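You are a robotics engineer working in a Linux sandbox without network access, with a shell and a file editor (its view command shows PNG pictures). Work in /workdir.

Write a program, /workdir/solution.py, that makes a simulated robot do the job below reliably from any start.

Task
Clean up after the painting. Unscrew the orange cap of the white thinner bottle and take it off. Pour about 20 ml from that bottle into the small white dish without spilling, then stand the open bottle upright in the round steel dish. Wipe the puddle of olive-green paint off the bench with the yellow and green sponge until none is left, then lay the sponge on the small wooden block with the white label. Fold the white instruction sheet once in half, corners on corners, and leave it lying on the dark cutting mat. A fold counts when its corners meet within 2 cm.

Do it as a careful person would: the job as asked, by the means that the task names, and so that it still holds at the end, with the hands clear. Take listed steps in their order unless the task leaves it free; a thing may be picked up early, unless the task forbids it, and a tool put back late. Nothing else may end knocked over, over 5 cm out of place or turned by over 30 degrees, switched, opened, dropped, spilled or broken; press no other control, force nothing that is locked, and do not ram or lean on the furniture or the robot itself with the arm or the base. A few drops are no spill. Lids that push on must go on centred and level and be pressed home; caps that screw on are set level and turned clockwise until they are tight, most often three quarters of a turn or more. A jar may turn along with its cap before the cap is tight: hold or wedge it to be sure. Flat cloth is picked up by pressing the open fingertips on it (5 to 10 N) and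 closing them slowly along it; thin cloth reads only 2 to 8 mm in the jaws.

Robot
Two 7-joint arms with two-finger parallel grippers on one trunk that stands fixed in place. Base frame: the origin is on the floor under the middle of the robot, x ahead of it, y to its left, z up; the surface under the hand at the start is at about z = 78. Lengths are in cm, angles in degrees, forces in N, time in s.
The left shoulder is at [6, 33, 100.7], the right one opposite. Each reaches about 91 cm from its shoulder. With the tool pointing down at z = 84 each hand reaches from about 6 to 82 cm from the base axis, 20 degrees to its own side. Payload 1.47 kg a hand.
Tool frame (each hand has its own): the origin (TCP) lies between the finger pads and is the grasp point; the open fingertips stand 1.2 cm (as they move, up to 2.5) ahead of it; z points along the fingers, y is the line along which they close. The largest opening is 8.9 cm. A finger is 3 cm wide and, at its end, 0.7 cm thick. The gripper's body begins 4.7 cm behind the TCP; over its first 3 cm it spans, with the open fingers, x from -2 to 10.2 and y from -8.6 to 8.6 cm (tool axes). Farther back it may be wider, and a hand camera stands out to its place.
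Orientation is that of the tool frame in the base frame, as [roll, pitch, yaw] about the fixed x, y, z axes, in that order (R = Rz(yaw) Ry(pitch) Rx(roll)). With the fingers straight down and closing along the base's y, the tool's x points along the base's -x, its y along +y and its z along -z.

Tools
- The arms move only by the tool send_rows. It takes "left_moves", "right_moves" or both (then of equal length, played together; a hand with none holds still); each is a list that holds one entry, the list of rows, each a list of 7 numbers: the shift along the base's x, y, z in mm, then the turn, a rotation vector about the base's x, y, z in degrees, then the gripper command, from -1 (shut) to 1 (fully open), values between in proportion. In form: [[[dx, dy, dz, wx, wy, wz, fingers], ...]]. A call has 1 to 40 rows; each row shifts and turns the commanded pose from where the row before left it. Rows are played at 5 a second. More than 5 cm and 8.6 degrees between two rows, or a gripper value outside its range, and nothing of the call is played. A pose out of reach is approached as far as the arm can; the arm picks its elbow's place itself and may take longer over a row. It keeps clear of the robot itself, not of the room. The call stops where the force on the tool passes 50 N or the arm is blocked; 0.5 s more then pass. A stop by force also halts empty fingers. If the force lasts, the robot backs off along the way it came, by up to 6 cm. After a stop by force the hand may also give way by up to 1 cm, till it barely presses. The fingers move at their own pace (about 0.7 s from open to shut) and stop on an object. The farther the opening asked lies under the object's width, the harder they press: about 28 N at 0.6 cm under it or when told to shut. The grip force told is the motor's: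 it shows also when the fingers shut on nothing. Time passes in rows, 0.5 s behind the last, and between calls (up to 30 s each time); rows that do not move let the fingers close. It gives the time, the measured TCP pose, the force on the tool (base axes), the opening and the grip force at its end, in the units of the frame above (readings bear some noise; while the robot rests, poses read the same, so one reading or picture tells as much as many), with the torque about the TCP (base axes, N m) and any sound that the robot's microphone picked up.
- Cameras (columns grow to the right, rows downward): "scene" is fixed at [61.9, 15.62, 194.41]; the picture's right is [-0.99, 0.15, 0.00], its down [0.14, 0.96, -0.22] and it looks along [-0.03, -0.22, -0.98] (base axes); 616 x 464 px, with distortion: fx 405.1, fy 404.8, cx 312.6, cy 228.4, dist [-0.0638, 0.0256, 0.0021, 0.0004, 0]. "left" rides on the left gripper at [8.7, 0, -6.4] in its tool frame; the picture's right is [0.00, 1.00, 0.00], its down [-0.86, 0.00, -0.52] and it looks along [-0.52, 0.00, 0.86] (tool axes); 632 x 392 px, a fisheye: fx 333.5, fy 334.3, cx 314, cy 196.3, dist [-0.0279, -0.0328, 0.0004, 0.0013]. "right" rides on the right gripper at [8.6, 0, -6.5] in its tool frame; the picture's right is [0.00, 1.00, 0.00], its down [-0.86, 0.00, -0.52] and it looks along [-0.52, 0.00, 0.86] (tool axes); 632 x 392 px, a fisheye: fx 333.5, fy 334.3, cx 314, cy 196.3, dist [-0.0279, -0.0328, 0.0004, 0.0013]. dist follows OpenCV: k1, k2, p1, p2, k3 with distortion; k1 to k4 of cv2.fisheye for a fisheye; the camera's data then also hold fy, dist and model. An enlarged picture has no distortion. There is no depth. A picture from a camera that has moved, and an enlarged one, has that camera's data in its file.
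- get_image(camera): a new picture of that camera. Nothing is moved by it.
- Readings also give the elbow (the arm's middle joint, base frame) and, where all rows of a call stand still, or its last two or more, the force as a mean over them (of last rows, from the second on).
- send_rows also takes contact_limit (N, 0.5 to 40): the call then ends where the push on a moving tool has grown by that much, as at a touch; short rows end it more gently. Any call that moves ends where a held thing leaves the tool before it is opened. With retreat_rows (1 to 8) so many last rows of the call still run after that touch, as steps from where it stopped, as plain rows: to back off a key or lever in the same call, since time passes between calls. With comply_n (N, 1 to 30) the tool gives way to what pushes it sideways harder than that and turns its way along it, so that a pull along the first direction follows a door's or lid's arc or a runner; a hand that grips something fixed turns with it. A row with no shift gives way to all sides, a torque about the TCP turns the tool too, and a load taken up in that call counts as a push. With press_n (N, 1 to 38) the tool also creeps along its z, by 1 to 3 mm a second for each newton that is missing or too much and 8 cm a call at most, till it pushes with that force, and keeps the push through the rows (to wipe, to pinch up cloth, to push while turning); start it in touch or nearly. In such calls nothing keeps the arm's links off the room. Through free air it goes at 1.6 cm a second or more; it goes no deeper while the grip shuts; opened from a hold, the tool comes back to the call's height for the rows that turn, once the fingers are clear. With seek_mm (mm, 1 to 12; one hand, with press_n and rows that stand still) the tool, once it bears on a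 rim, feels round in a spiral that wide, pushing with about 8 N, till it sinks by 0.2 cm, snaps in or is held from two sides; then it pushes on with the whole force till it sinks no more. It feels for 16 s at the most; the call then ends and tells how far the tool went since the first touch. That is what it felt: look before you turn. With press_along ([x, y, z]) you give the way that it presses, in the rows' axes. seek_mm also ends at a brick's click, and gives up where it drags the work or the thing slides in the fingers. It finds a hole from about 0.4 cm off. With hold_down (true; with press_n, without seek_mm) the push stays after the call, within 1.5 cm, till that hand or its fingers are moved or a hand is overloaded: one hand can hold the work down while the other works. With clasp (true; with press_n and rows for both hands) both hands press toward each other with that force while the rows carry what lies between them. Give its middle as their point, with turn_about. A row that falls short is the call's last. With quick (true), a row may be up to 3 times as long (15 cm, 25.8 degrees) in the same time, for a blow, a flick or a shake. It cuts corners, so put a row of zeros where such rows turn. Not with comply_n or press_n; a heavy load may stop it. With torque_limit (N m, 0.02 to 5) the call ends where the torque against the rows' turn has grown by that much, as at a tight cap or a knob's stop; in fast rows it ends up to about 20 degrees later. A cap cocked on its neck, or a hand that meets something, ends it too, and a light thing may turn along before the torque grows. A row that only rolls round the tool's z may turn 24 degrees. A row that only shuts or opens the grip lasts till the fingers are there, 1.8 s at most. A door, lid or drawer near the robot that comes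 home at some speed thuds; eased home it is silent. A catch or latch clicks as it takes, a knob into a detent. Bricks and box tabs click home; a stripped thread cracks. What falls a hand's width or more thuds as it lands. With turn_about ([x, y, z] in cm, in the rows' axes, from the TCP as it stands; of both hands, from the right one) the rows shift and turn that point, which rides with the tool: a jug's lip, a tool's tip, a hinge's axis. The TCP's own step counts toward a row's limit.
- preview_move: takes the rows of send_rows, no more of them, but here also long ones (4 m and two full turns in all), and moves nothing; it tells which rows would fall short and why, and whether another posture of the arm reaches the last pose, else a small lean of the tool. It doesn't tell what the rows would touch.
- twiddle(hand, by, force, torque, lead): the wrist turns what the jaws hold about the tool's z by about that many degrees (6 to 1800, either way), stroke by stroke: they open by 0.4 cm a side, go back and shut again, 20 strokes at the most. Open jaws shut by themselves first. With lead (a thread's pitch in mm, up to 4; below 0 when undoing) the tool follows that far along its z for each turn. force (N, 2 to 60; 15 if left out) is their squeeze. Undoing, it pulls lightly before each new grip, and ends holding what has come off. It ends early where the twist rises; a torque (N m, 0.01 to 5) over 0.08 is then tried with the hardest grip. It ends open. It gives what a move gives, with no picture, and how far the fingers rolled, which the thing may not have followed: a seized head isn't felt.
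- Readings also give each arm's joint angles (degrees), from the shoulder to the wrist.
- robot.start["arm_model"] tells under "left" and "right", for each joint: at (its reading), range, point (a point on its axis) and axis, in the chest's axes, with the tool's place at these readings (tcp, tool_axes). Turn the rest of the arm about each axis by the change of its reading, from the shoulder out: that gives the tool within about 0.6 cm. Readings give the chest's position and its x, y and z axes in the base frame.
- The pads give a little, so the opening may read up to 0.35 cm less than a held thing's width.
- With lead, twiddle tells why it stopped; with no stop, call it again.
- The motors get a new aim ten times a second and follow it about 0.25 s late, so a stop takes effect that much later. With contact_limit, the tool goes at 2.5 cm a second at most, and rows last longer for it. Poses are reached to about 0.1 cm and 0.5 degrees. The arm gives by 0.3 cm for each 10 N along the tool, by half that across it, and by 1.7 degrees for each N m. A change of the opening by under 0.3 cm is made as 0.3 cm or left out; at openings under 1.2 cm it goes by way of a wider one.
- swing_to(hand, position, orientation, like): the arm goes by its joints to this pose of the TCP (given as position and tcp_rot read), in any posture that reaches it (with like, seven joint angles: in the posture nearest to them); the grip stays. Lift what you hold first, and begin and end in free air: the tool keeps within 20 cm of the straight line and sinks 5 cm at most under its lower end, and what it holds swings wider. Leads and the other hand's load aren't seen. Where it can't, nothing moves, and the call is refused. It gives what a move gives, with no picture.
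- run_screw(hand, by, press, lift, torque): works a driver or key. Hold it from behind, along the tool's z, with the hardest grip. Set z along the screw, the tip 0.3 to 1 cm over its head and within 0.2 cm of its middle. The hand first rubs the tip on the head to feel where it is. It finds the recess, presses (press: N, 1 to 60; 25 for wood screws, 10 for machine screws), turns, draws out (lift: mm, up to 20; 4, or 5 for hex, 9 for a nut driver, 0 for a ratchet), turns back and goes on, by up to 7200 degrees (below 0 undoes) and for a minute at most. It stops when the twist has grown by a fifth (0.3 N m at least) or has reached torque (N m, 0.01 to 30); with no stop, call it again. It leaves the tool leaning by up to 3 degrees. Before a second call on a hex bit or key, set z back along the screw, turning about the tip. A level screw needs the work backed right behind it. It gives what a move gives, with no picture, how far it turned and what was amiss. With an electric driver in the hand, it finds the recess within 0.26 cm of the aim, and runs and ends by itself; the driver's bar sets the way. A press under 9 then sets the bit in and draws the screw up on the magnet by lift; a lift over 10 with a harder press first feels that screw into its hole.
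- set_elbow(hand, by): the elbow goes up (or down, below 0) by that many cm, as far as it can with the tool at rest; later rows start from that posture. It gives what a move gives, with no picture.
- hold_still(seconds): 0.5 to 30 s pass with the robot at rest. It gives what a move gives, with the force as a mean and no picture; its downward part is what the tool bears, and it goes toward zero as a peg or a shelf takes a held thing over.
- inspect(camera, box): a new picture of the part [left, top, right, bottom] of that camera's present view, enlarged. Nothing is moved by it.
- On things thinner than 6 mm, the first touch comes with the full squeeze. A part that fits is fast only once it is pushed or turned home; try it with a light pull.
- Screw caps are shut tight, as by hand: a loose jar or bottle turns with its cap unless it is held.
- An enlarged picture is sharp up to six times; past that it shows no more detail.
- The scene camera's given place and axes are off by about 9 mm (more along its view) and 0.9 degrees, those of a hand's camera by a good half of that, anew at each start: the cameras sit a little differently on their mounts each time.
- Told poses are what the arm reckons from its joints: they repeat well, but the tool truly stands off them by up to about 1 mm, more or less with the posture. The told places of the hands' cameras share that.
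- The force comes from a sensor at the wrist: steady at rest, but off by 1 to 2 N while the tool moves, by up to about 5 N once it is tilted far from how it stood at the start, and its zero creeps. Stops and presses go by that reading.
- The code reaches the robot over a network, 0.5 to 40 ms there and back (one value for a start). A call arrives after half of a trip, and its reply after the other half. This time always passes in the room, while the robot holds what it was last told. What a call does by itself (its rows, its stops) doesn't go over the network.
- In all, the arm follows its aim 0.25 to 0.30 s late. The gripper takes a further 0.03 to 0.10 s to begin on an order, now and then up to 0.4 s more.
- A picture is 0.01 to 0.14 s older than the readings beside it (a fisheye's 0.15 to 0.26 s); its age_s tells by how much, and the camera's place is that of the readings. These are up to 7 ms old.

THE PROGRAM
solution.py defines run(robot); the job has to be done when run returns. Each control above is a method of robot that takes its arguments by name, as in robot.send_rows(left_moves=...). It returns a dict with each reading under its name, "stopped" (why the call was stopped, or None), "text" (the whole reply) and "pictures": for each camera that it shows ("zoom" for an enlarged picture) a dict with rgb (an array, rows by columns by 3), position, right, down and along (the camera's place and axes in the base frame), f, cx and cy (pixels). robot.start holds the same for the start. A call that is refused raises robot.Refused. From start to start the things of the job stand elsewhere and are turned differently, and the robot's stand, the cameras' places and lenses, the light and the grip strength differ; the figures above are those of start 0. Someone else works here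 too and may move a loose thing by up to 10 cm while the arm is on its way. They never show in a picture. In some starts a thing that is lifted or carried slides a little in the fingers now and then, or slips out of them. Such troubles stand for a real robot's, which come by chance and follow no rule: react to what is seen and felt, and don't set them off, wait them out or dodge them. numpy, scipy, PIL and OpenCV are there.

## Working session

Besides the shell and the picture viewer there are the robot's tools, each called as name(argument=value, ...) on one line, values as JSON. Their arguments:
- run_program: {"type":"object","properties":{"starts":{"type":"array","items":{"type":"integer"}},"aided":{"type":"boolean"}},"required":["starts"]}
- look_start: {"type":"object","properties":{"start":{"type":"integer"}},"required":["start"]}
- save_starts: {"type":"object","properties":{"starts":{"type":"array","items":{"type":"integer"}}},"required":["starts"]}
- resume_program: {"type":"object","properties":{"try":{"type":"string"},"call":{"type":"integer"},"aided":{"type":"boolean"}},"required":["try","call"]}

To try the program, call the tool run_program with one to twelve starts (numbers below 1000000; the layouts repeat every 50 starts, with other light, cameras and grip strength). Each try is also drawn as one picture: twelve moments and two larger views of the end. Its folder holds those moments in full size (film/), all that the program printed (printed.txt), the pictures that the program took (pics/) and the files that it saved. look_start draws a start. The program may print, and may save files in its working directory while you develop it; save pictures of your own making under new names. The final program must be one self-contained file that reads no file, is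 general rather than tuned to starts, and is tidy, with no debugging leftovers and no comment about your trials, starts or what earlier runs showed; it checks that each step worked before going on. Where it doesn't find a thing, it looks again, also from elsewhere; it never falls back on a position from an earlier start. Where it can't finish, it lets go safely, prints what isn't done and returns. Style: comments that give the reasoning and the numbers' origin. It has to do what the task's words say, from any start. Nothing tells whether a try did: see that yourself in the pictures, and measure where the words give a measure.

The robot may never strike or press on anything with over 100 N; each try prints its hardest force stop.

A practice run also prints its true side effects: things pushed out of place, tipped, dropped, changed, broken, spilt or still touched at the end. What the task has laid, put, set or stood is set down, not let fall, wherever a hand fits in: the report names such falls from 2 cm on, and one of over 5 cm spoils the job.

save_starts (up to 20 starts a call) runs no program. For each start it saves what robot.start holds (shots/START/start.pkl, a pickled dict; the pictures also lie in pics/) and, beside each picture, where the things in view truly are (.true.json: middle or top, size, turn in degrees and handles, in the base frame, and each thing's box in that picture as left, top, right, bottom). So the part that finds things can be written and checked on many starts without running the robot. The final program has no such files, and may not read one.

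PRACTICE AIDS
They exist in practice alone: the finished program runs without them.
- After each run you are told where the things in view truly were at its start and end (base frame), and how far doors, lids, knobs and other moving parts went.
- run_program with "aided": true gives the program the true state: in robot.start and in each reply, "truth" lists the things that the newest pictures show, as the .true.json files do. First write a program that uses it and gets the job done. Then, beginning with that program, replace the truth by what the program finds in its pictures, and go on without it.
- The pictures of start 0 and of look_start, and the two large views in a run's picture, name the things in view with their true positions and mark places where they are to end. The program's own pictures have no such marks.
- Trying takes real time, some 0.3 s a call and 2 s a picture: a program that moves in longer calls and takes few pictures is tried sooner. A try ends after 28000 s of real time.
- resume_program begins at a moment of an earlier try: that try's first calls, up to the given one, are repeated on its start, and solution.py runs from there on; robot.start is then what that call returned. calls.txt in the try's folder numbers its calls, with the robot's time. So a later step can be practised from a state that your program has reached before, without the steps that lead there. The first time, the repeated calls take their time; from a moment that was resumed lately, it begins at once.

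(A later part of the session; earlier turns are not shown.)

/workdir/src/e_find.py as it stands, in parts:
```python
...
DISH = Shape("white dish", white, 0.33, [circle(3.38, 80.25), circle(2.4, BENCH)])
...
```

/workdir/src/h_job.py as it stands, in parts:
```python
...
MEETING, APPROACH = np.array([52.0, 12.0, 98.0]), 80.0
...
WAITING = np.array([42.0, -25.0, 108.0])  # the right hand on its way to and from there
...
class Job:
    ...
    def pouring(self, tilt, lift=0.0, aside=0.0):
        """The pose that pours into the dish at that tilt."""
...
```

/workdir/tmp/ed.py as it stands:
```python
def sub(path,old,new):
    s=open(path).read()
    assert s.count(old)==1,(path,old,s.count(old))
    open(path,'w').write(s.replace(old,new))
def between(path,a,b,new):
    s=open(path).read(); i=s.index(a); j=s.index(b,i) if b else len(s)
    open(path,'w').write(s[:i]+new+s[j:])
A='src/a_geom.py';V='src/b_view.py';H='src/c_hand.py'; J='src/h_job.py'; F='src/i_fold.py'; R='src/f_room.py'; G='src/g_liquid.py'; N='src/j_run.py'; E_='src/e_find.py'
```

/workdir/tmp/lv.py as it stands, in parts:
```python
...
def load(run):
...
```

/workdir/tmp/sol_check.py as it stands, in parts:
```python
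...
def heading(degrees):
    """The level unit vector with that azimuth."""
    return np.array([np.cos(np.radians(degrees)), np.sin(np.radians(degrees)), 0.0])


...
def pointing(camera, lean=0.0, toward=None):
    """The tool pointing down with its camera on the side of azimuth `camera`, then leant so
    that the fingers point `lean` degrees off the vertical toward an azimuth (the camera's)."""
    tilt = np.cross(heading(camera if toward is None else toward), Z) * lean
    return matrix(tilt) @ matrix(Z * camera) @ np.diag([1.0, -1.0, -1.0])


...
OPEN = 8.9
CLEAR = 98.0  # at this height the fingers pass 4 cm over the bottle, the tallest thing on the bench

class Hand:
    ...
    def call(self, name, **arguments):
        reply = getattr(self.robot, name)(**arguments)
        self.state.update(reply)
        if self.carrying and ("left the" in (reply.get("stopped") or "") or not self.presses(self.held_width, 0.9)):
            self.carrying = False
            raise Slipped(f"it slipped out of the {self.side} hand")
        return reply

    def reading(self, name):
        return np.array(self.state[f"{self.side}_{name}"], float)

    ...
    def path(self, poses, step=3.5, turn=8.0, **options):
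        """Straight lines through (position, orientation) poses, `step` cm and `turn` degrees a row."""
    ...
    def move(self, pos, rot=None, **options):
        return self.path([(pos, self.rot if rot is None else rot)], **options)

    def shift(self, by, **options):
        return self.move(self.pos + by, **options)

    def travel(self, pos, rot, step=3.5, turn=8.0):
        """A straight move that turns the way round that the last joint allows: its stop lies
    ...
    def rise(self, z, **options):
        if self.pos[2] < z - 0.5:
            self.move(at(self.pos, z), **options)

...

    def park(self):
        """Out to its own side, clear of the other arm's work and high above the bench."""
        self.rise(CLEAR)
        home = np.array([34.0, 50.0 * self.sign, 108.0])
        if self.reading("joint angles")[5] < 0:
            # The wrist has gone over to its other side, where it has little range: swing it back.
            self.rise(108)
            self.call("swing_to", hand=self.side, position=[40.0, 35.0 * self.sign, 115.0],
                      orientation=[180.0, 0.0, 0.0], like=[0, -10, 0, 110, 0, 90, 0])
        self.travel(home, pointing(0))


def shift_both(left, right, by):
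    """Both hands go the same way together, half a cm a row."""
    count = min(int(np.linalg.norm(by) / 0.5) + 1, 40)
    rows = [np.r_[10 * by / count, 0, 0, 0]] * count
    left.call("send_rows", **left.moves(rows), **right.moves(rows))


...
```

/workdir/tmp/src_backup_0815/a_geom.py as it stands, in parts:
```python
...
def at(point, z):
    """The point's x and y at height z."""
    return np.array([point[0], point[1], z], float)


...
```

run_program(starts=[0,1,2,3], aided=true)

```text
start 0: the program ran to its end; ended at 93 s after 37 calls; force stops 0; side effects: sponge was laid on the spill, not wiped over it; picture: runs/041_start0/film.png
truly, at the start (base frame, cm): thinner bottle middle [45.4, -39.7, 83.8], turned -150.0 degrees; white mixing dish middle [49.8, -29.3, 79.1], turned -117.0 degrees; dish top [33.6, 24.0, 79.4], turned -164.0 degrees; sponge middle [44.8, 37.0, 79.6]; wooden display base middle [34.2, -17.6, 78.9], turned -127.0 degrees; instruction sheet middle [70.7, 2.5, 78.3], its own corners [[55.2, 11.8, 78.0], [56.7, -8.9, 78.0], [86.1, -6.8, 78.3], [84.6, 13.9, 78.4]], 100% lying open; cutting mat top [80.3, 3.8, 78.3], turned -90.0 degrees; thinner cap middle [45.4, -39.7, 89.2], turned -150.0 degrees; timer dial middle [62.5, -33.5, 82.8], turned to 0.0 degrees (shut 0.0, open 355.0); steel parts dish middle [33.6, 24.0, 80.1], turned -164.0 degrees; kitchen timer middle [62.5, -33.5, 79.7], turned -90.0 degrees; black computer mouse middle [68.0, -21.9, 80.1], turned -87.0 degrees; left mouse button middle [70.3, -20.0, 81.0], turned to -0.0 degrees (shut 0.0, open 2.0); right mouse button middle [70.6, -23.5, 81.0], turned to -0.0 degrees (shut 0.0, open 2.0)
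truly, at the end (base frame, cm): thinner bottle middle [45.4, -39.7, 83.8], turned -150.0 degrees; white mixing dish middle [49.8, -29.3, 79.1], turned -117.0 degrees; dish top [33.6, 24.0, 79.4], turned -164.0 degrees; sponge middle [44.8, 37.0, 79.6]; wooden display base middle [34.2, -17.6, 78.9], turned -127.0 degrees; instruction sheet middle [70.7, 2.5, 78.3], its own corners [[55.2, 11.8, 78.0], [56.7, -8.9, 78.0], [86.1, -6.8, 78.3], [84.6, 13.9, 78.4]], 100% lying open; cutting mat top [80.3, 3.8, 78.3], turned -90.0 degrees; thinner cap middle [45.4, -39.7, 89.2], turned -150.0 degrees; timer dial middle [62.5, -33.5, 82.8], turned to 0.0 degrees (shut 0.0, open 355.0); kitchen timer middle [62.5, -33.5, 79.7], turned -90.0 degrees; steel parts dish middle [33.6, 24.0, 80.1], turned -164.0 degrees; black computer mouse middle [68.0, -21.9, 80.1], turned -87.0 degrees; right mouse button middle [70.6, -23.5, 81.0], turned to -0.0 degrees (shut 0.0, open 2.0); left mouse button middle [70.3, -20.0, 81.0], turned to -0.0 degrees (shut 0.0, open 2.0); scroll wheel middle [71.2, -21.8, 80.2], turned to 0.0 degrees (shut 0.0, open 360.0); wooden stirrer middle [60.7, 60.5, 78.1], turned -88.0 degrees
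truly, parts that move: timer dial turns from 0 (shut) to 355 (open) degrees: 0 at the start, 0 to 0 on the way, 0 at the end; left mouse button turns from 0 (shut) to 2 (open) degrees: -0 at the start, -0 to -0 on the way, -0 at the end; right mouse button turns from 0 (shut) to 2 (open) degrees: -0 at the start, -0 to -0 on the way, -0 at the end; tweezer leg turns from 0 (shut) to 6 (open) degrees: -0 at the start, -0 to -0 on the way, -0 at the end; scroll wheel turns from 0 (shut) to 360 (open) degrees: 0 at the start, 0 to 0 on the way, 0 at the end
AP 80 EL 0
50 [ 67.   3. -37. 122.  68.  41. -99.] [ 11. -29. 130.]
level [  59.   25.  -32.  120.  129.   75. -142.] [ 17. -21. 125.]
pour (28, 5.6) [ 70. -10. -17. 134.  -4.  56. -56.] [  7. -34. 130.]
 45 [ 78.  21. -46. 107.  73.  45. -91.] [ 13. -20. 127.]
 level [  63.   26.  -37.  120.  129.   77. -141.] [ 16. -20. 125.]
pour (50, -29.5) [ 30. -12. -31. 134.  -8.  56. -53.] [  6. -36. 130.]
 45 [ 79.  21. -47. 107.  73.  45. -91.] [ 12. -20. 127.]
 level [  63.   26.  -37.  120.  130.   76. -141.] [ 16. -20. 125.]
pour (32, -22) [ 33. -41. -21. 156. -16.  63. -78.] [ -6. -43. 126.]
 45 [ 85.  24. -54. 106.  76.  48. -91.] [ 12. -19. 126.]
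 level [  67.   28.  -42.  121.  131.   79. -140.] [ 16. -19. 125.]
away [ 39. -23. -21. 119.  -8.  82. -60.] [  2. -39. 130.]
92.6

start 1: the program ran to its end; ended at 106 s after 49 calls; force stops 0; side effects: sponge was laid on the spill, not wiped over it; picture: runs/041_start1/film.png
truly, at the start (base frame, cm): thinner bottle middle [42.9, -27.0, 83.8], turned 173.0 degrees; white mixing dish middle [32.6, -21.9, 79.1], turned -138.0 degrees; dish top [45.3, 39.7, 79.4], turned 33.0 degrees; sponge middle [30.8, 33.6, 79.6]; wooden display base middle [33.2, -34.9, 78.9], turned 180.0 degrees; instruction sheet middle [65.7, -2.5, 78.3], its own corners [[50.2, 6.8, 78.0], [51.7, -13.9, 78.0], [81.1, -11.8, 78.3], [79.6, 8.9, 78.4]], 100% lying open; cutting mat top [75.3, -1.2, 78.3], turned -90.0 degrees; thinner cap middle [42.9, -27.0, 89.2], turned 173.0 degrees; timer dial middle [57.5, -38.5, 82.8], turned to 0.0 degrees (shut 0.0, open 355.0); black computer mouse middle [63.0, -26.9, 80.1], turned -87.0 degrees; kitchen timer middle [57.5, -38.5, 79.7], turned -90.0 degrees; left mouse button middle [65.3, -25.0, 81.0], turned to -0.0 degrees (shut 0.0, open 2.0); right mouse button middle [65.6, -28.5, 81.0], turned to -0.0 degrees (shut 0.0, open 2.0); steel parts dish middle [45.3, 39.7, 80.1], turned 33.0 degrees; narrow sprue middle [69.8, 20.7, 78.7], turned -90.0 degrees
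truly, at the end (base frame, cm): thinner bottle middle [42.9, -27.0, 83.8], turned 173.0 degrees; white mixing dish middle [32.6, -21.9, 79.1], turned -138.0 degrees; dish top [45.3, 39.7, 79.4], turned 33.0 degrees; sponge middle [30.8, 33.6, 79.6]; wooden display base middle [33.2, -34.9, 78.9], turned 180.0 degrees; instruction sheet middle [65.7, -2.5, 78.3], its own corners [[50.2, 6.8, 78.0], [51.7, -13.9, 78.0], [81.1, -11.8, 78.3], [79.6, 8.9, 78.4]], 100% lying open; cutting mat top [75.3, -1.2, 78.3], turned -90.0 degrees; thinner cap middle [42.9, -27.0, 89.2], turned 173.0 degrees; steel parts dish middle [45.3, 39.7, 80.1], turned 33.0 degrees; timer dial middle [57.5, -38.5, 82.8], turned to 0.0 degrees (shut 0.0, open 355.0); kitchen timer middle [57.5, -38.5, 79.7], turned -90.0 degrees; black computer mouse middle [63.0, -26.9, 80.1], turned -87.0 degrees; left mouse button middle [65.3, -25.0, 81.0], turned to -0.0 degrees (shut 0.0, open 2.0); right mouse button middle [65.6, -28.5, 81.0], turned to -0.0 degrees (shut 0.0, open 2.0); scroll wheel middle [66.2, -26.8, 80.2], turned to 0.0 degrees (shut 0.0, open 360.0); wooden stirrer middle [55.7, 55.5, 78.1], turned -88.0 degrees
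truly, parts that move: timer dial turns from 0 (shut) to 355 (open) degrees: 0 at the start, 0 to 0 on the way, 0 at the end; left mouse button turns from 0 (shut) to 2 (open) degrees: -0 at the start, -0 to -0 on the way, -0 at the end; right mouse button turns from 0 (shut) to 2 (open) degrees: -0 at the start, -0 to -0 on the way, -0 at the end; tweezer leg turns from 0 (shut) to 6 (open) degrees: -0 at the start, -0 to -0 on the way, -0 at the end; lamp head turns from -25 (shut) to 45 (open) degrees: 0 at the start, 0 to 0 on the way, 0 at the end; nipper handle turns from 0 (shut) to 18 (open) degrees: -0 at the start, -0 to -0 on the way, -0 at the end; scroll wheel turns from 0 (shut) to 360 (open) degrees: 0 at the start, 0 to 0 on the way, 0 at the end
AP 80 EL 1
50 [132. -12. -98. 124.  53.  30. -91.] [ 14. -35. 129.]
level [ 163.  -34. -126.  117.  112.   47. -158.] [ 25. -34. 123.]
pour (28, 5.6) [ 141.   60. -108.  128.   55.   84. -102.] [-10. -14. 117.]
 45 [ 99.  43. -80. 106.  94.  68. -94.] [  8. -12. 121.]
 level [  56.   24.  -29.  120.  128.   74. -143.] [ 17. -21. 126.]
pour (50, -29.5) [ 27. -11. -28. 134.  -7.  56. -54.] [  6. -36. 130.]
 45 [ 72.  19. -38. 107.  69.  42. -89.] [ 13. -21. 127.]
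 level [  33.   22.   -4.  119.  124.   68. -147.] [ 19. -25. 126.]
pour (32, -22) [ 14. -38.  -4. 156.  -3.  62. -89.] [ -7. -37. 127.]
 45 [ 49.  16. -12. 108.  62.  36. -87.] [ 15. -24. 127.]
 level [  36.   22.   -8.  119.  124.   68. -147.] [ 19. -24. 126.]
away [ 14. -21.  -2. 119.  -1.  82. -67.] [  0. -35. 130.]
105.8

start 2: the program ran to its end; ended at 95 s after 37 calls; force stops 0; side effects: sponge was laid on the spill, not wiped over it; picture: runs/041_start2/film.png
truly, at the start (base frame, cm): thinner bottle middle [35.0, -14.1, 83.8], turned 107.0 degrees; white mixing dish middle [31.5, 2.5, 79.1], turned 33.0 degrees; dish top [53.1, 35.6, 79.4], turned 154.0 degrees; sponge middle [40.3, 26.0, 79.6]; wooden display base middle [34.3, -33.2, 78.9], turned -143.0 degrees; instruction sheet middle [70.7, 2.5, 78.3], its own corners [[55.2, 11.8, 78.0], [56.7, -8.9, 78.0], [86.1, -6.8, 78.3], [84.6, 13.9, 78.4]], 100% lying open; cutting mat top [80.3, 3.8, 78.3], turned -90.0 degrees; thinner cap middle [35.0, -14.1, 89.2], turned 107.0 degrees; steel parts dish middle [53.1, 35.6, 80.1], turned 154.0 degrees; timer dial middle [62.5, -33.5, 82.8], turned to 0.0 degrees (shut 0.0, open 355.0); narrow sprue middle [74.8, 25.7, 78.7], turned -90.0 degrees; kitchen timer middle [62.5, -33.5, 79.7], turned -90.0 degrees; black computer mouse middle [68.0, -21.9, 80.1], turned -87.0 degrees; left mouse button middle [70.3, -20.0, 81.0], turned to -0.0 degrees (shut 0.0, open 2.0)
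truly, at the end (base frame, cm): thinner bottle middle [35.0, -14.1, 83.8], turned 107.0 degrees; white mixing dish middle [31.5, 2.5, 79.1], turned 33.0 degrees; dish top [53.1, 35.6, 79.4], turned 154.0 degrees; sponge middle [40.3, 26.0, 79.6]; wooden display base middle [34.3, -33.2, 78.9], turned -143.0 degrees; instruction sheet middle [70.7, 2.5, 78.3], its own corners [[55.2, 11.8, 78.0], [56.7, -8.9, 78.0], [86.1, -6.8, 78.3], [84.6, 13.9, 78.4]], 100% lying open; cutting mat top [80.3, 3.8, 78.3], turned -90.0 degrees; thinner cap middle [35.0, -14.1, 89.2], turned 107.0 degrees; timer dial middle [62.5, -33.5, 82.8], turned to 0.0 degrees (shut 0.0, open 355.0); kitchen timer middle [62.5, -33.5, 79.7], turned -90.0 degrees; steel parts dish middle [53.1, 35.6, 80.1], turned 154.0 degrees; black computer mouse middle [68.0, -21.9, 80.1], turned -87.0 degrees; right mouse button middle [70.6, -23.5, 81.0], turned to -0.0 degrees (shut 0.0, open 2.0); left mouse button middle [70.3, -20.0, 81.0], turned to -0.0 degrees (shut 0.0, open 2.0); scroll wheel middle [71.2, -21.8, 80.2], turned to 0.0 degrees (shut 0.0, open 360.0); wooden stirrer middle [60.7, 60.5, 78.1], turned -88.0 degrees
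truly, parts that move: timer dial turns from 0 (shut) to 355 (open) degrees: 0 at the start, 0 to 0 on the way, 0 at the end; left mouse button turns from 0 (shut) to 2 (open) degrees: -0 at the start, -0 to -0 on the way, -0 at the end; tweezer leg turns from 0 (shut) to 6 (open) degrees: -0 at the start, -0 to -0 on the way, -0 at the end; right mouse button turns from 0 (shut) to 2 (open) degrees: -0 at the start, -0 to -0 on the way, -0 at the end; scroll wheel turns from 0 (shut) to 360 (open) degrees: 0 at the start, 0 to 0 on the way, 0 at the end
AP 100 EL 0
50 [  46.   18.  -28.  102.   64.   69. -110.] [ 17. -25. 127.]
level [  36.   33.  -15.  104.  106.   87. -136.] [ 23. -22. 122.]
pour (28, 5.6) [ 54.  -9.  -1. 134.  -0.  56. -59.] [  6. -33. 130.]
 45 [  56.   25.  -29.   96.   64.   62. -101.] [ 17. -21. 125.]
 level [  37.   33.  -16.  104.  105.   86. -135.] [ 23. -22. 123.]
pour (50, -29.5) [ 23. -11. -24. 134.  -6.  56. -55.] [  6. -35. 130.]
 45 [  58.   25.  -31.   96.   65.   62. -101.] [ 17. -20. 125.]
 level [  40.   33.  -20.  104.  107.   88. -135.] [ 23. -21. 122.]
pour (32, -22) [ 24. -39. -13. 156.  -9.  62. -84.] [ -7. -40. 127.]
 45 [  62.   26.  -36.   95.   67.   64. -102.] [ 17. -20. 125.]
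 level [  43.   34.  -24.  104.  108.   90. -135.] [ 22. -21. 122.]
away [ 41. -24. -23. 119.  -9.  83. -78.] [  2. -39. 130.]
95.5

start 3: the program ran to its end; ended at 107 s after 49 calls; force stops 0; side effects: sponge was laid on the spill, not wiped over it; picture: runs/041_start3/film.png
truly, at the start (base frame, cm): thinner bottle middle [42.1, -16.5, 83.8], turned 103.0 degrees; white mixing dish middle [32.4, -26.8, 79.1], turned 88.0 degrees; dish top [40.2, 48.5, 79.4], turned 20.0 degrees; sponge middle [44.1, 17.4, 79.6]; wooden display base middle [35.6, -43.0, 78.9], turned -57.0 degrees; instruction sheet middle [65.7, 2.5, 78.3], its own corners [[50.2, 11.8, 78.0], [51.7, -8.9, 78.0], [81.1, -6.8, 78.3], [79.6, 13.9, 78.4]], 100% lying open; cutting mat top [75.3, 3.8, 78.3], turned -90.0 degrees; thinner cap middle [42.1, -16.5, 89.2], turned 103.0 degrees; timer dial middle [57.5, -33.5, 82.8], turned to 0.0 degrees (shut 0.0, open 355.0); kitchen timer middle [57.5, -33.5, 79.7], turned -90.0 degrees; black computer mouse middle [63.0, -21.9, 80.1], turned -87.0 degrees; left mouse button middle [65.3, -20.0, 81.0], turned to -0.0 degrees (shut 0.0, open 2.0); right mouse button middle [65.6, -23.5, 81.0], turned to -0.0 degrees (shut 0.0, open 2.0)
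truly, at the end (base frame, cm): thinner bottle middle [42.1, -16.5, 83.8], turned 103.0 degrees; white mixing dish middle [32.4, -26.8, 79.1], turned 88.0 degrees; dish top [40.2, 48.5, 79.4], turned 20.0 degrees; sponge middle [44.1, 17.4, 79.6]; wooden display base middle [35.6, -43.0, 78.9], turned -57.0 degrees; instruction sheet middle [65.7, 2.5, 78.3], its own corners [[50.2, 11.8, 78.0], [51.7, -8.9, 78.0], [81.1, -6.8, 78.3], [79.6, 13.9, 78.4]], 100% lying open; cutting mat top [75.3, 3.8, 78.3], turned -90.0 degrees; thinner cap middle [42.1, -16.5, 89.2], turned 103.0 degrees; steel parts dish middle [40.2, 48.5, 80.1], turned 20.0 degrees; timer dial middle [57.5, -33.5, 82.8], turned to 0.0 degrees (shut 0.0, open 355.0); kitchen timer middle [57.5, -33.5, 79.7], turned -90.0 degrees; black computer mouse middle [63.0, -21.9, 80.1], turned -87.0 degrees; right mouse button middle [65.6, -23.5, 81.0], turned to -0.0 degrees (shut 0.0, open 2.0); left mouse button middle [65.3, -20.0, 81.0], turned to -0.0 degrees (shut 0.0, open 2.0); scroll wheel middle [66.2, -21.8, 80.2], turned to 0.0 degrees (shut 0.0, open 360.0); wooden stirrer middle [55.7, 60.5, 78.1], turned -88.0 degrees
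truly, parts that move: timer dial turns from 0 (shut) to 355 (open) degrees: 0 at the start, 0 to 0 on the way, 0 at the end; left mouse button turns from 0 (shut) to 2 (open) degrees: -0 at the start, -0 to -0 on the way, -0 at the end; right mouse button turns from 0 (shut) to 2 (open) degrees: -0 at the start, -0 to -0 on the way, -0 at the end; tweezer leg turns from 0 (shut) to 6 (open) degrees: -0 at the start, -0 to -0 on the way, -0 at the end; lamp head turns from -25 (shut) to 45 (open) degrees: 0 at the start, 0 to 0 on the way, 0 at the end; nipper handle turns from 0 (shut) to 18 (open) degrees: -0 at the start, -0 to -0 on the way, -0 at the end; scroll wheel turns from 0 (shut) to 360 (open) degrees: 0 at the start, 0 to 0 on the way, 0 at the end
AP 100 EL 1
50 [ 141.  -42. -102.  107.    8.   44.  -78.] [ 25. -42. 122.]
level [ 162.  -46. -125.  104.   75.   53. -135.] [ 29. -36. 119.]
pour (28, 5.6) [ 84. -11. -30. 133.  -6.  56. -54.] [  9. -34. 130.]
 45 [ 166.  -35. -121.  100.   16.   40.  -76.] [ 25. -33. 123.]
 level [ 162.  -46. -126.  104.   76.   53. -136.] [ 29. -36. 119.]
pour (50, -29.5) [ 36. -13. -37. 134. -10.  56. -52.] [  6. -37. 130.]
 45 [ 165.  -36. -120.  100.   16.   40.  -76.] [ 26. -33. 123.]
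 level [ 162.  -46. -126.  104.   76.   54. -136.] [ 29. -36. 119.]
pour (32, -22) [ 38. -43. -26. 156. -19.  64. -75.] [ -5. -45. 126.]
 45 [ 166.  -36. -120.   99.   15.   41.  -75.] [ 26. -33. 123.]
 level [ 161.  -46. -125.  105.   76.   53. -136.] [ 29. -36. 119.]
away [ 133.   33. -136.  119.   23.   87. -109.] [ -0. -21. 127.]
106.9
```

```bash
cd /workdir && python - <<'E'
import pickle,glob,numpy as np
np.set_printoptions(precision=0,suppress=True,linewidth=220)
for side,sg in ('right',-1),('left',1):
  print(side)
  for d in sorted(glob.glob('/workdir/runs/0[34]*/trace.pkl')):
    if int(d.split('/')[3][:3]) not in (35,40): continue
    T=pickle.load(open(d,'rb')); out=[]; last=None
    for i,(name,s,t,pos,rot,q,el,w,F,stop,fn) in enumerate(T):
        if s==side and name=='send_rows' and np.linalg.norm(pos-[34,50*sg,108])<1:
            if last is None or np.abs(q-last).max()>8: out.append(f'{q[:3]}' if out else f'{q}')
            last=q
    print(d.split('/')[3][4:].ljust(10),' '.join(out))
E
```

```text
right
start101   [ 30. -43. -40. 124. -26.  92.  -4.] [ 20. -39. -36.] [-58. -32.  20.]
start1011  [ 37. -48. -43. 123. -31.  95.   2.] [ 36. -47. -43.] [-40. -29.   7.]
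start109   [ -2. -32. -22. 125. -11.  85. -20.] [ -9. -31. -17.] [-150.   44.  140.]
start154   [ 32. -46. -41. 124. -28.  92.  -1.] [ 32. -45. -41.] [-51. -30.  14.]
start166   [ 16. -37. -33. 125. -19.  88. -11.] [ 24. -41. -38.] [ -2. -32. -21.] [-134.   55.  134.]
start219   [ 36. -48. -43. 123. -30.  94.   1.] [ 20. -39. -36.] [-50. -30.  14.]
start226   [ 29. -43. -40. 124. -26.  92.  -3.] [ 16. -37. -33.] [-61. -32.  21.]
start283   [ -4. -32. -20. 125. -10.  85. -20.] [-11. -31. -15.] [-136.   53.  135.]
start2020  [ 12. -36. -31. 125. -18.  87. -13.] [ 24. -41. -38.] [-32. -29.   0.] [-152.   43.  140.]
start2025  [ 34. -46. -42. 124. -29.  94.  -0.] [ -0. -33. -23.] [-128.   60.  134.]
start2028  [ 16. -38. -33. 125. -20.  88. -10.] [ -6. -31. -19.] [-151.   43.  140.]
start3031  [ 18. -38. -34. 125. -20.  88. -10.] [ 25. -41. -38.] [  6. -34. -27.] [-141.   50.  136.]
start3032  [ 22. -40. -37. 124. -23.  90.  -8.] [  3. -33. -25.] [-142.   49.  137.]
start4014  [ 32. -45. -41. 124. -28.  93.  -2.] [-44. -30.  10.]
start4015  [ 29. -44. -40. 124. -26.  92.  -3.] [ 16. -37. -33.] [ -2. -32. -22.] [-150.   44.  140.]
start4018  [ 36. -48. -43. 124. -30.  95.   1.] [ 15. -37. -32.] [-60. -32.  21.]
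start5003  [ 34. -46. -42. 124. -29.  94.   0.] [ 20. -39. -36.] [-57. -32.  19.]
start5010  [ -3. -32. -21. 126. -11.  85. -20.] [-15. -30. -12.] [-151.   44.  140.]
start6034  [ 38. -49. -43. 124. -31.  95.   3.] [ 26. -42. -38.] [ 14. -36. -32.] [-58. -32.  20.]
start7030  [ 17. -38. -34. 125. -20.  88. -10.] [-10. -31. -16.] [-133.   56.  134.]
left
start101   [  9. -35. -29. 125. -16.  87. -14.] [ -4. -32. -20.] [ 40. -51. -44.]
start1011  [  4. -34. -26. 125. -14.  86. -17.] [ 28. -43. -40.]
start109   [ -3. -32. -21. 126. -11.  85. -20.] [ 83. -86. -38.] [ 58. -66. -46.]
start154   [ -4. -32. -20. 125. -10.  85. -21.] [ 32. -45. -41.]
start166   [  3. -33. -25. 125. -13.  86. -17.] [ -7. -32. -18.] [ 32. -46. -41.]
start219   [ 24. -40. -38. 124. -23.  90.  -7.] [  8. -35. -29.] [ 25. -41. -38.]
start226   [ -4. -32. -20. 125. -11.  85. -20.] [  4. -33. -25.] [ 34. -47. -42.]
start283   [-10. -30. -16. 125.  -8.  84. -23.] [ 33. -46. -41.]
start2020  [ 18. -38. -34. 125. -20.  88. -10.] [ -6. -31. -18.] [ 18. -38. -34.] [ 27. -42. -39.]
start2025  [ 34. -46. -42. 124. -28.  94.  -0.] [ 13. -36. -31.] [ 29. -43. -40.]
start2028  [ -5. -32. -19. 126. -10.  84. -21.] [-14. -30. -13.] [ 19. -38. -35.]
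start3031  [  7. -35. -28. 126. -15.  86. -15.] [ 31. -45. -41.]
start3032  [-35. -29.   2. 126.   2.  84. -33.] [-28. -30.  -2.] [ 31. -45. -41.]
start4014  [-23. -30.  -6. 126.  -3.  84. -28.] [-16. -30. -11.] [ 31. -45. -41.]
start4015  [-12. -30. -14. 126.  -7.  84. -24.] [ 32. -45. -41.]
start4018  [  8. -35. -28. 125. -16.  86. -15.] [ -1. -32. -22.] [ 26. -42. -38.]
start5003  [  8. -34. -28. 125. -16.  86. -15.] [ 25. -41. -38.]
start5010  [-16. -30. -11. 126.  -6.  84. -25.] [ -2. -32. -21.] [ 31. -44. -41.]
start6034  [  3. -33. -25. 125. -13.  86. -17.] [ 20. -39. -35.]
start7030  [  3. -33. -25. 125. -13.  86. -17.] [ 38. -49. -44.]
```

```bash
cd /workdir && python - <<'E'
import sys; sys.path.insert(0,'tmp')
from ed import *
between(H,'    def park(self)','def shift_both','''    def park(self):
        """Out to its own side, clear of the other arm's work and high above the bench. With every
        move the posture drifts, toward a low elbow or a joint's stop, so it is also set back here."""
        self.rise(CLEAR)
        home = np.array([34.0, 50.0 * self.sign, 108.0])
        if self.reading("joint angles")[5] > 0:
            self.travel(home, pointing(0))
        else:  # the wrist has gone over to its other side, from where no straight move gets there
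            print('  UNFLIP', self.side, self.reading("joint angles"))  #DEV
            self.rise(home[2])
        if np.abs(self.reading("joint angles") - AT_REST).max() > 20:
            q0 = self.reading("joint angles")  #DEV
            with suppress(self.robot.Refused):
                self.call("swing_to", hand=self.side, position=home.tolist(), orientation=[180, 0, 0], like=AT_REST)
            print('  swing', self.side, q0.round(), self.reading("joint angles").round())  #DEV


''')
sub(H,'''CLEAR = 98.0''','''AT_REST = [-15, -30, -12, 126, -6, 84, -25]  # a parked arm's joints, with the elbow over the line to the wrist
CLEAR = 98.0''')
E
cat > solution.py <<'E'
import sys,os,re; sys.path.insert(0,'/workdir')
from dev import *
import h_job
from i_fold import *
np.set_printoptions(precision=0,suppress=True,linewidth=200)
def run(robot):
    start=int(re.search(r'start(\d+)',os.getcwd()).group(1))
    j=Job(robot); L,R=j.left,j.right
    L.park(); R.park()
    AP=[80,100,100,90][start%4]
    if start>=2: R.call('swing_to',hand='right',position=[34,-50,108],orientation=[180,0,0],like=[37,-48,-43,123,-31,95,2])
    def q(tag): print(tag,R.reading('joint angles'),R.reading('elbow'))
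    print('AP',AP); q('home')
    ahead=heading(AP)
    try:
        R.travel(WAITING,pointing(AP,30)); R.travel(MEETING-9*ahead+2*Z,pointing(AP,50)); q('50')
        R.travel(MEETING-7*ahead,pointing(AP,90)); R.move(MEETING,step=1.5); q('level')
        for dish in (26.4,4.2),(53,-35),(32,-27):
            j.room.poses[DISH]=at(dish,0)
            R.travel(MEETING,pointing(AP,45),turn=5)
            for a in 9,-9,0: R.travel(*j.pouring(45,6,a)[0],step=2.5,turn=5)
            R.path([j.pouring(t,5)[0] for t in (66,90)],step=2,turn=4); q(f'pour {dish}')
            R.path([j.pouring(t,5)[0] for t in (60,45)],step=2,turn=4); R.shift(5*Z)
            R.travel(MEETING,pointing(AP,45),step=2.5,turn=5); q(' 45')
            R.travel(MEETING,pointing(AP,90),turn=5); q(' level')
        R.shift(-7*ahead,step=2); R.travel(WAITING,pointing(AP)); q('away'); R.park()
        R.call('swing_to',hand='right',position=[34,-50,108],orientation=[180,0,0],like=[-150,44,140,125,0,85,-20]); q('flipped'); R.park()
    except (Trouble,robot.Refused) as e: print('TROUBLE',e)
    print(R.state['time_s'])
E
```

```text
(no output)
```

run_program(starts=[0,1,2,3], aided=true)

```text
start 0: the program ran to its end; ended at 113 s after 39 calls; force stops 0; side effects: sponge was laid on the spill, not wiped over it; picture: runs/042_start0/film.png
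truly, at the start (base frame, cm): thinner bottle middle [45.4, -39.7, 83.8], turned -150.0 degrees; white mixing dish middle [49.8, -29.3, 79.1], turned -117.0 degrees; dish top [33.6, 24.0, 79.4], turned -164.0 degrees; sponge middle [44.8, 37.0, 79.6]; wooden display base middle [34.2, -17.6, 78.9], turned -127.0 degrees; instruction sheet middle [70.7, 2.5, 78.3], its own corners [[55.2, 11.8, 78.0], [56.7, -8.9, 78.0], [86.1, -6.8, 78.3], [84.6, 13.9, 78.4]], 100% lying open; cutting mat top [80.3, 3.8, 78.3], turned -90.0 degrees; thinner cap middle [45.4, -39.7, 89.2], turned -150.0 degrees; timer dial middle [62.5, -33.5, 82.8], turned to 0.0 degrees (shut 0.0, open 355.0); steel parts dish middle [33.6, 24.0, 80.1], turned -164.0 degrees; kitchen timer middle [62.5, -33.5, 79.7], turned -90.0 degrees; black computer mouse middle [68.0, -21.9, 80.1], turned -87.0 degrees; left mouse button middle [70.3, -20.0, 81.0], turned to -0.0 degrees (shut 0.0, open 2.0); right mouse button middle [70.6, -23.5, 81.0], turned to -0.0 degrees (shut 0.0, open 2.0)
truly, at the end (base frame, cm): thinner bottle middle [45.4, -39.7, 83.8], turned -150.0 degrees; white mixing dish middle [49.8, -29.3, 79.1], turned -117.0 degrees; dish top [33.6, 24.0, 79.4], turned -164.0 degrees; sponge middle [44.8, 37.0, 79.6]; wooden display base middle [34.2, -17.6, 78.9], turned -127.0 degrees; instruction sheet middle [70.7, 2.5, 78.3], its own corners [[55.2, 11.8, 78.0], [56.7, -8.9, 78.0], [86.1, -6.8, 78.3], [84.6, 13.9, 78.4]], 100% lying open; cutting mat top [80.3, 3.8, 78.3], turned -90.0 degrees; thinner cap middle [45.4, -39.7, 89.2], turned -150.0 degrees; steel parts dish middle [33.6, 24.0, 80.1], turned -164.0 degrees; wooden stirrer middle [60.7, 60.5, 78.1], turned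 -88.0 degrees; timer dial middle [62.5, -33.5, 82.8], turned to 0.0 degrees (shut 0.0, open 355.0); tweezer leg middle [58.7, -65.9, 78.4], turned to -0.0 degrees (shut 0.0, open 6.0); steel tweezers middle [59.3, -66.7, 78.4], turned -90.0 degrees; pencil middle [65.0, -57.5, 78.4], turned -2.0 degrees; kitchen timer middle [62.5, -33.5, 79.7], turned -90.0 degrees; yellow paint brush middle [64.2, 59.0, 78.2], turned -96.0 degrees
truly, parts that move: timer dial turns from 0 (shut) to 355 (open) degrees: 0 at the start, 0 to 0 on the way, 0 at the end; left mouse button turns from 0 (shut) to 2 (open) degrees: -0 at the start, -0 to -0 on the way, -0 at the end; right mouse button turns from 0 (shut) to 2 (open) degrees: -0 at the start, -0 to -0 on the way, -0 at the end; tweezer leg turns from 0 (shut) to 6 (open) degrees: -0 at the start, -0 to -0 on the way, -0 at the end
AP 80
home [  4. -33. -26. 125. -14.  86. -16.] [ -6. -36. 128.]
50 [  66.    4.  -37.  122.   69.   42. -100.] [ 11. -29. 130.]
level [  60.   25.  -34.  120.  129.   75. -142.] [ 17. -20. 125.]
pour (26.4, 4.2) [ 73. -10. -19. 139.  -4.  50. -60.] [  8. -34. 130.]
 45 [ 78.  22. -47. 107.  74.  46. -91.] [ 13. -20. 127.]
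 level [  63.   25.  -37.  121.  130.   76. -141.] [ 16. -20. 125.]
pour (53, -35) [ 34.  -4. -43. 132.  -3.  51. -52.] [ 10. -35. 130.]
 45 [ 72.  19. -38. 107.  70.  42. -90.] [ 13. -21. 127.]
 level [  55.   24.  -28.  120.  128.   73. -143.] [ 17. -21. 126.]
pour (32, -27) [ 19. -41. -20. 161. -15.  58. -82.] [ -8. -40. 126.]
 45 [ 71.  18. -36. 108.  69.  41. -90.] [ 13. -22. 127.]
 level [  54.   23.  -27.  120.  127.   73. -143.] [ 17. -22. 126.]
away [ 30. -22. -14. 120.  -5.  82. -62.] [  1. -37. 130.]
flipped [-146.   46.  138.  124.  -29.   94.   -0.] [ -7. -46. 124.]
  swing right [-146.   46.  138.  124.  -29.   94.   -0.] [-15. -30. -12. 126.  -6.  84. -25.]
112.8

start 1: the program ran to its end; ended at 114 s after 40 calls; force stops 0; side effects: sponge was laid on the spill, not wiped over it; picture: runs/042_start1/film.png
truly, at the start (base frame, cm): thinner bottle middle [42.9, -27.0, 83.8], turned 173.0 degrees; white mixing dish middle [32.6, -21.9, 79.1], turned -138.0 degrees; dish top [45.3, 39.7, 79.4], turned 33.0 degrees; sponge middle [30.8, 33.6, 79.6]; wooden display base middle [33.2, -34.9, 78.9], turned 180.0 degrees; instruction sheet middle [65.7, -2.5, 78.3], its own corners [[50.2, 6.8, 78.0], [51.7, -13.9, 78.0], [81.1, -11.8, 78.3], [79.6, 8.9, 78.4]], 100% lying open; cutting mat top [75.3, -1.2, 78.3], turned -90.0 degrees; thinner cap middle [42.9, -27.0, 89.2], turned 173.0 degrees; timer dial middle [57.5, -38.5, 82.8], turned to 0.0 degrees (shut 0.0, open 355.0); black computer mouse middle [63.0, -26.9, 80.1], turned -87.0 degrees; kitchen timer middle [57.5, -38.5, 79.7], turned -90.0 degrees; left mouse button middle [65.3, -25.0, 81.0], turned to -0.0 degrees (shut 0.0, open 2.0); right mouse button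 middle [65.6, -28.5, 81.0], turned to -0.0 degrees (shut 0.0, open 2.0); steel parts dish middle [45.3, 39.7, 80.1], turned 33.0 degrees; narrow sprue middle [69.8, 20.7, 78.7], turned -90.0 degrees
truly, at the end (base frame, cm): thinner bottle middle [42.9, -27.0, 83.8], turned 173.0 degrees; white mixing dish middle [32.6, -21.9, 79.1], turned -138.0 degrees; dish top [45.3, 39.7, 79.4], turned 33.0 degrees; sponge middle [30.8, 33.6, 79.6]; wooden display base middle [33.2, -34.9, 78.9], turned 180.0 degrees; instruction sheet middle [65.7, -2.5, 78.3], its own corners [[50.2, 6.8, 78.0], [51.7, -13.9, 78.0], [81.1, -11.8, 78.3], [79.6, 8.9, 78.4]], 100% lying open; cutting mat top [75.3, -1.2, 78.3], turned -90.0 degrees; thinner cap middle [42.9, -27.0, 89.2], turned 173.0 degrees; steel parts dish middle [45.3, 39.7, 80.1], turned 33.0 degrees; timer dial middle [57.5, -38.5, 82.8], turned to 0.0 degrees (shut 0.0, open 355.0); wooden stirrer middle [55.7, 55.5, 78.1], turned -88.0 degrees; kitchen timer middle [57.5, -38.5, 79.7], turned -90.0 degrees; yellow paint brush middle [59.2, 54.0, 78.2], turned -96.0 degrees; pencil middle [60.0, -62.5, 78.4], turned -2.0 degrees; tweezer leg middle [53.7, -70.9, 78.4], turned to -0.0 degrees (shut 0.0, open 6.0); steel tweezers middle [54.3, -71.7, 78.4], turned -90.0 degrees
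truly, parts that move: timer dial turns from 0 (shut) to 355 (open) degrees: 0 at the start, 0 to 0 on the way, 0 at the end; left mouse button turns from 0 (shut) to 2 (open) degrees: -0 at the start, -0 to -0 on the way, -0 at the end; right mouse button turns from 0 (shut) to 2 (open) degrees: -0 at the start, -0 to -0 on the way, -0 at the end; tweezer leg turns from 0 (shut) to 6 (open) degrees: -0 at the start, -0 to -0 on the way, -0 at the end; lamp head turns from -25 (shut) to 45 (open) degrees: 0 at the start, 0 to 0 on the way, 0 at the end; nipper handle turns from 0 (shut) to 18 (open) degrees: -0 at the start, -0 to -0 on the way, -0 at the end
  swing right [ 13. -36. -32. 125. -18.  87. -12.] [-15. -30. -12. 126.  -6.  84. -25.]
AP 100
home [-15. -30. -12. 126.  -6.  84. -25.] [ -4. -31. 129.]
50 [  29.   16.   -8.  102.   59.   65. -107.] [ 18. -27. 127.]
level [  22.   32.    2.  104.  100.   80. -137.] [ 24. -25. 123.]
pour (26.4, 4.2) [ 37. -10.  16. 139.   3.  50. -66.] [  5. -32. 130.]
 45 [ 40.  22.  -9.  96.  57.  57. -98.] [ 19. -23. 126.]
 level [  22.   32.    2.  104.  100.   79. -137.] [ 24. -25. 123.]
pour (53, -35) [ 15.  -3. -24. 132.  -1.  51. -53.] [ 10. -34. 130.]
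 45 [ 43.  23. -12.  96.  58.  57. -99.] [ 18. -23. 126.]
 level [  25.   32.   -1.  104.  100.   80. -137.] [ 24. -25. 123.]
pour (32, -27) [  6. -39.  -8. 162.  -6.  57. -91.] [ -8. -35. 127.]
 45 [ 44.  23. -13.  96.  58.  58. -99.] [ 18. -23. 126.]
 level [  28.   32.   -5.  105.  102.   82. -136.] [ 24. -24. 123.]
away [ 22. -22.  -8. 119.  -3.  82. -85.] [  1. -36. 130.]
flipped [-146.   46.  138.  124.  -29.   94.   -0.] [ -7. -46. 124.]
  swing right [-146.   46.  138.  124.  -29.   93.    0.] [-16. -30. -12. 126.  -6.  84. -25.]
113.9

start 2: the program ran to its end; ended at 118 s after 42 calls; force stops 0; side effects: sponge was laid on the spill, not wiped over it; picture: runs/042_start2/film.png
truly, at the start (base frame, cm): thinner bottle middle [35.0, -14.1, 83.8], turned 107.0 degrees; white mixing dish middle [31.5, 2.5, 79.1], turned 33.0 degrees; dish top [53.1, 35.6, 79.4], turned 154.0 degrees; sponge middle [40.3, 26.0, 79.6]; wooden display base middle [34.3, -33.2, 78.9], turned -143.0 degrees; instruction sheet middle [70.7, 2.5, 78.3], its own corners [[55.2, 11.8, 78.0], [56.7, -8.9, 78.0], [86.1, -6.8, 78.3], [84.6, 13.9, 78.4]], 100% lying open; cutting mat top [80.3, 3.8, 78.3], turned -90.0 degrees; thinner cap middle [35.0, -14.1, 89.2], turned 107.0 degrees; steel parts dish middle [53.1, 35.6, 80.1], turned 154.0 degrees; timer dial middle [62.5, -33.5, 82.8], turned to 0.0 degrees (shut 0.0, open 355.0); narrow sprue middle [74.8, 25.7, 78.7], turned -90.0 degrees; kitchen timer middle [62.5, -33.5, 79.7], turned -90.0 degrees; black computer mouse middle [68.0, -21.9, 80.1], turned -87.0 degrees; left mouse button middle [70.3, -20.0, 81.0], turned to -0.0 degrees (shut 0.0, open 2.0)
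truly, at the end (base frame, cm): thinner bottle middle [35.0, -14.1, 83.8], turned 107.0 degrees; white mixing dish middle [31.5, 2.5, 79.1], turned 33.0 degrees; dish top [53.1, 35.6, 79.4], turned 154.0 degrees; sponge middle [40.3, 26.0, 79.6]; wooden display base middle [34.3, -33.2, 78.9], turned -143.0 degrees; instruction sheet middle [70.7, 2.5, 78.3], its own corners [[55.2, 11.8, 78.0], [56.7, -8.9, 78.0], [86.1, -6.8, 78.3], [84.6, 13.9, 78.4]], 100% lying open; cutting mat top [80.3, 3.8, 78.3], turned -90.0 degrees; steel parts dish middle [53.1, 35.6, 80.1], turned 154.0 degrees; thinner cap middle [35.0, -14.1, 89.2], turned 107.0 degrees; wooden stirrer middle [60.7, 60.5, 78.1], turned -88.0 degrees; timer dial middle [62.5, -33.5, 82.8], turned to 0.0 degrees (shut 0.0, open 355.0); tweezer leg middle [58.7, -65.9, 78.4], turned to -0.0 degrees (shut 0.0, open 6.0); steel tweezers middle [59.3, -66.7, 78.4], turned -90.0 degrees; pencil middle [65.0, -57.5, 78.4], turned -2.0 degrees; kitchen timer middle [62.5, -33.5, 79.7], turned -90.0 degrees; yellow paint brush middle [64.2, 59.0, 78.2], turned -96.0 degrees
truly, parts that move: timer dial turns from 0 (shut) to 355 (open) degrees: 0 at the start, 0 to 0 on the way, 0 at the end; left mouse button turns from 0 (shut) to 2 (open) degrees: -0 at the start, -0 to -0 on the way, -0 at the end; tweezer leg turns from 0 (shut) to 6 (open) degrees: -0 at the start, -0 to -0 on the way, -0 at the end; right mouse button turns from 0 (shut) to 2 (open) degrees: -0 at the start, -0 to -0 on the way, -0 at the end
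  swing left [ 21. -40. -36. 124. -22.  89.  -8.] [-15. -30. -12. 126.  -6.  84. -25.]
AP 100
home [ 38. -48. -43. 123. -31.  95.   2.] [ -7. -48. 123.]
50 [138. -62. -91. 106. -22.  46. -57.] [ 29. -46. 114.]
level [ 146. -100.  -89.  110.  -18.   25.  -80.] [ 33. -45.  96.]
pour (26.4, 4.2) [123. -25. -66. 138. -27.  56. -42.] [ 16. -39. 128.]
 45 [ 155.  -55. -101.  100.  -21.   41.  -52.] [ 31. -39. 116.]
 level [ 146. -100.  -89.  110.  -18.   25.  -81.] [ 33. -45.  96.]
pour (53, -35) [ 77. -22. -82. 130. -26.  56. -33.] [  9. -44. 128.]
 45 [ 155.  -55. -101.  100.  -20.   41.  -53.] [ 31. -39. 117.]
 level [ 146. -100.  -90.  110.  -17.   24.  -82.] [ 33. -45.  96.]
pour (32, -27) [ 54. -59. -51. 158. -44.  74. -58.] [ -4. -54. 119.]
 45 [ 156.  -55. -101.  100.  -20.   41.  -53.] [ 31. -38. 117.]
 level [146. -99. -90. 110. -16.  25. -82.] [ 33. -45.  96.]
away [ 87. -43. -50. 117. -32.  93. -56.] [  9. -51. 124.]
  swing right [ 40. -51. -44. 123. -33.  97.   4.] [-15. -30. -12. 126.  -6.  84. -25.]
flipped [-147.   46.  138.  124.  -29.   93.   -0.] [ -7. -46. 124.]
  swing right [-146.   46.  138.  124.  -29.   93.   -1.] [-15. -30. -12. 126.  -6.  84. -25.]
118.5

start 3: the program ran to its end; ended at 122 s after 42 calls; force stops 0; side effects: sponge was laid on the spill, not wiped over it; picture: runs/042_start3/film.png
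truly, at the start (base frame, cm): thinner bottle middle [42.1, -16.5, 83.8], turned 103.0 degrees; white mixing dish middle [32.4, -26.8, 79.1], turned 88.0 degrees; dish top [40.2, 48.5, 79.4], turned 20.0 degrees; sponge middle [44.1, 17.4, 79.6]; wooden display base middle [35.6, -43.0, 78.9], turned -57.0 degrees; instruction sheet middle [65.7, 2.5, 78.3], its own corners [[50.2, 11.8, 78.0], [51.7, -8.9, 78.0], [81.1, -6.8, 78.3], [79.6, 13.9, 78.4]], 100% lying open; cutting mat top [75.3, 3.8, 78.3], turned -90.0 degrees; thinner cap middle [42.1, -16.5, 89.2], turned 103.0 degrees; timer dial middle [57.5, -33.5, 82.8], turned to 0.0 degrees (shut 0.0, open 355.0); kitchen timer middle [57.5, -33.5, 79.7], turned -90.0 degrees; black computer mouse middle [63.0, -21.9, 80.1], turned -87.0 degrees; left mouse button middle [65.3, -20.0, 81.0], turned to -0.0 degrees (shut 0.0, open 2.0); right mouse button middle [65.6, -23.5, 81.0], turned to -0.0 degrees (shut 0.0, open 2.0)
truly, at the end (base frame, cm): thinner bottle middle [42.0, -16.4, 83.8], turned 103.0 degrees; white mixing dish middle [32.4, -26.8, 79.1], turned 88.0 degrees; dish top [40.2, 48.5, 79.4], turned 20.0 degrees; sponge middle [44.1, 17.4, 79.6]; wooden display base middle [35.6, -43.0, 78.9], turned -57.0 degrees; instruction sheet middle [65.7, 2.5, 78.3], its own corners [[50.2, 11.8, 78.0], [51.7, -8.9, 78.0], [81.1, -6.8, 78.3], [79.6, 13.9, 78.4]], 100% lying open; cutting mat top [75.3, 3.8, 78.3], turned -90.0 degrees; steel parts dish middle [40.2, 48.5, 80.1], turned 20.0 degrees; timer dial middle [57.5, -33.5, 82.8], turned to 0.0 degrees (shut 0.0, open 355.0); wooden stirrer middle [55.7, 60.5, 78.1], turned -88.0 degrees; tweezer leg middle [53.7, -65.9, 78.4], turned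 to -0.0 degrees (shut 0.0, open 6.0); steel tweezers middle [54.3, -66.7, 78.4], turned -90.0 degrees; thinner cap middle [42.0, -16.4, 89.2], turned 103.0 degrees; pencil middle [60.0, -57.5, 78.4], turned -2.0 degrees; yellow paint brush middle [59.2, 59.0, 78.2], turned -96.0 degrees; kitchen timer middle [57.5, -33.5, 79.7], turned -90.0 degrees
truly, parts that move: timer dial turns from 0 (shut) to 355 (open) degrees: 0 at the start, 0 to 0 on the way, 0 at the end; left mouse button turns from 0 (shut) to 2 (open) degrees: -0 at the start, -0 to -0 on the way, -0 at the end; right mouse button turns from 0 (shut) to 2 (open) degrees: -0 at the start, -0 to -0 on the way, -0 at the end; tweezer leg turns from 0 (shut) to 6 (open) degrees: -0 at the start, -0 to -0 on the way, -0 at the end; lamp head turns from -25 (shut) to 45 (open) degrees: 0 at the start, 0 to 0 on the way, 0 at the end; nipper handle turns from 0 (shut) to 18 (open) degrees: -0 at the start, -0 to -0 on the way, -0 at the end
  swing right [ 22. -40. -37. 124. -22.  90.  -7.] [-15. -30. -12. 126.  -6.  84. -25.]
AP 90
home [ 38. -49. -43. 124. -31.  95.   3.] [ -7. -48. 123.]
50 [132. -56. -90. 118. -23.  33. -48.] [ 26. -48. 117.]
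level [144. -99. -92. 118. -26.   8. -73.] [ 32. -46.  96.]
pour (26.4, 4.2) [123. -25. -66. 138. -28.  55. -41.] [ 16. -39. 128.]
 45 [ 154.  -48. -103.  106.  -19.   30.  -44.] [ 29. -38. 119.]
 level [ 144. -100.  -92.  118.  -26.    8.  -74.] [ 32. -46.  96.]
pour (53, -35) [ 76. -21. -81. 131. -26.  55. -34.] [  9. -44. 128.]
 45 [ 154.  -48. -103.  107.  -19.   30.  -45.] [ 29. -38. 119.]
 level [144. -99. -93. 118. -25.   7. -74.] [ 32. -46.  96.]
pour (32, -27) [ 54. -59. -51. 158. -44.  74. -57.] [ -4. -54. 119.]
 45 [ 154.  -48. -104.  107.  -18.   30.  -45.] [ 29. -38. 119.]
 level [144. -99. -92. 118. -25.   8. -74.] [ 32. -45.  96.]
away [ 85. -42. -50. 118. -31.  92. -48.] [  8. -50. 125.]
  swing right [ 40. -51. -44. 123. -33.  97.   4.] [-15. -30. -12. 126.  -6.  84. -25.]
flipped [-146.   46.  138.  124.  -29.   94.   -0.] [ -7. -46. 124.]
  swing right [-146.   46.  138.  124.  -29.   94.   -0.] [-15. -30. -12. 126.  -6.  84. -25.]
122.1
```

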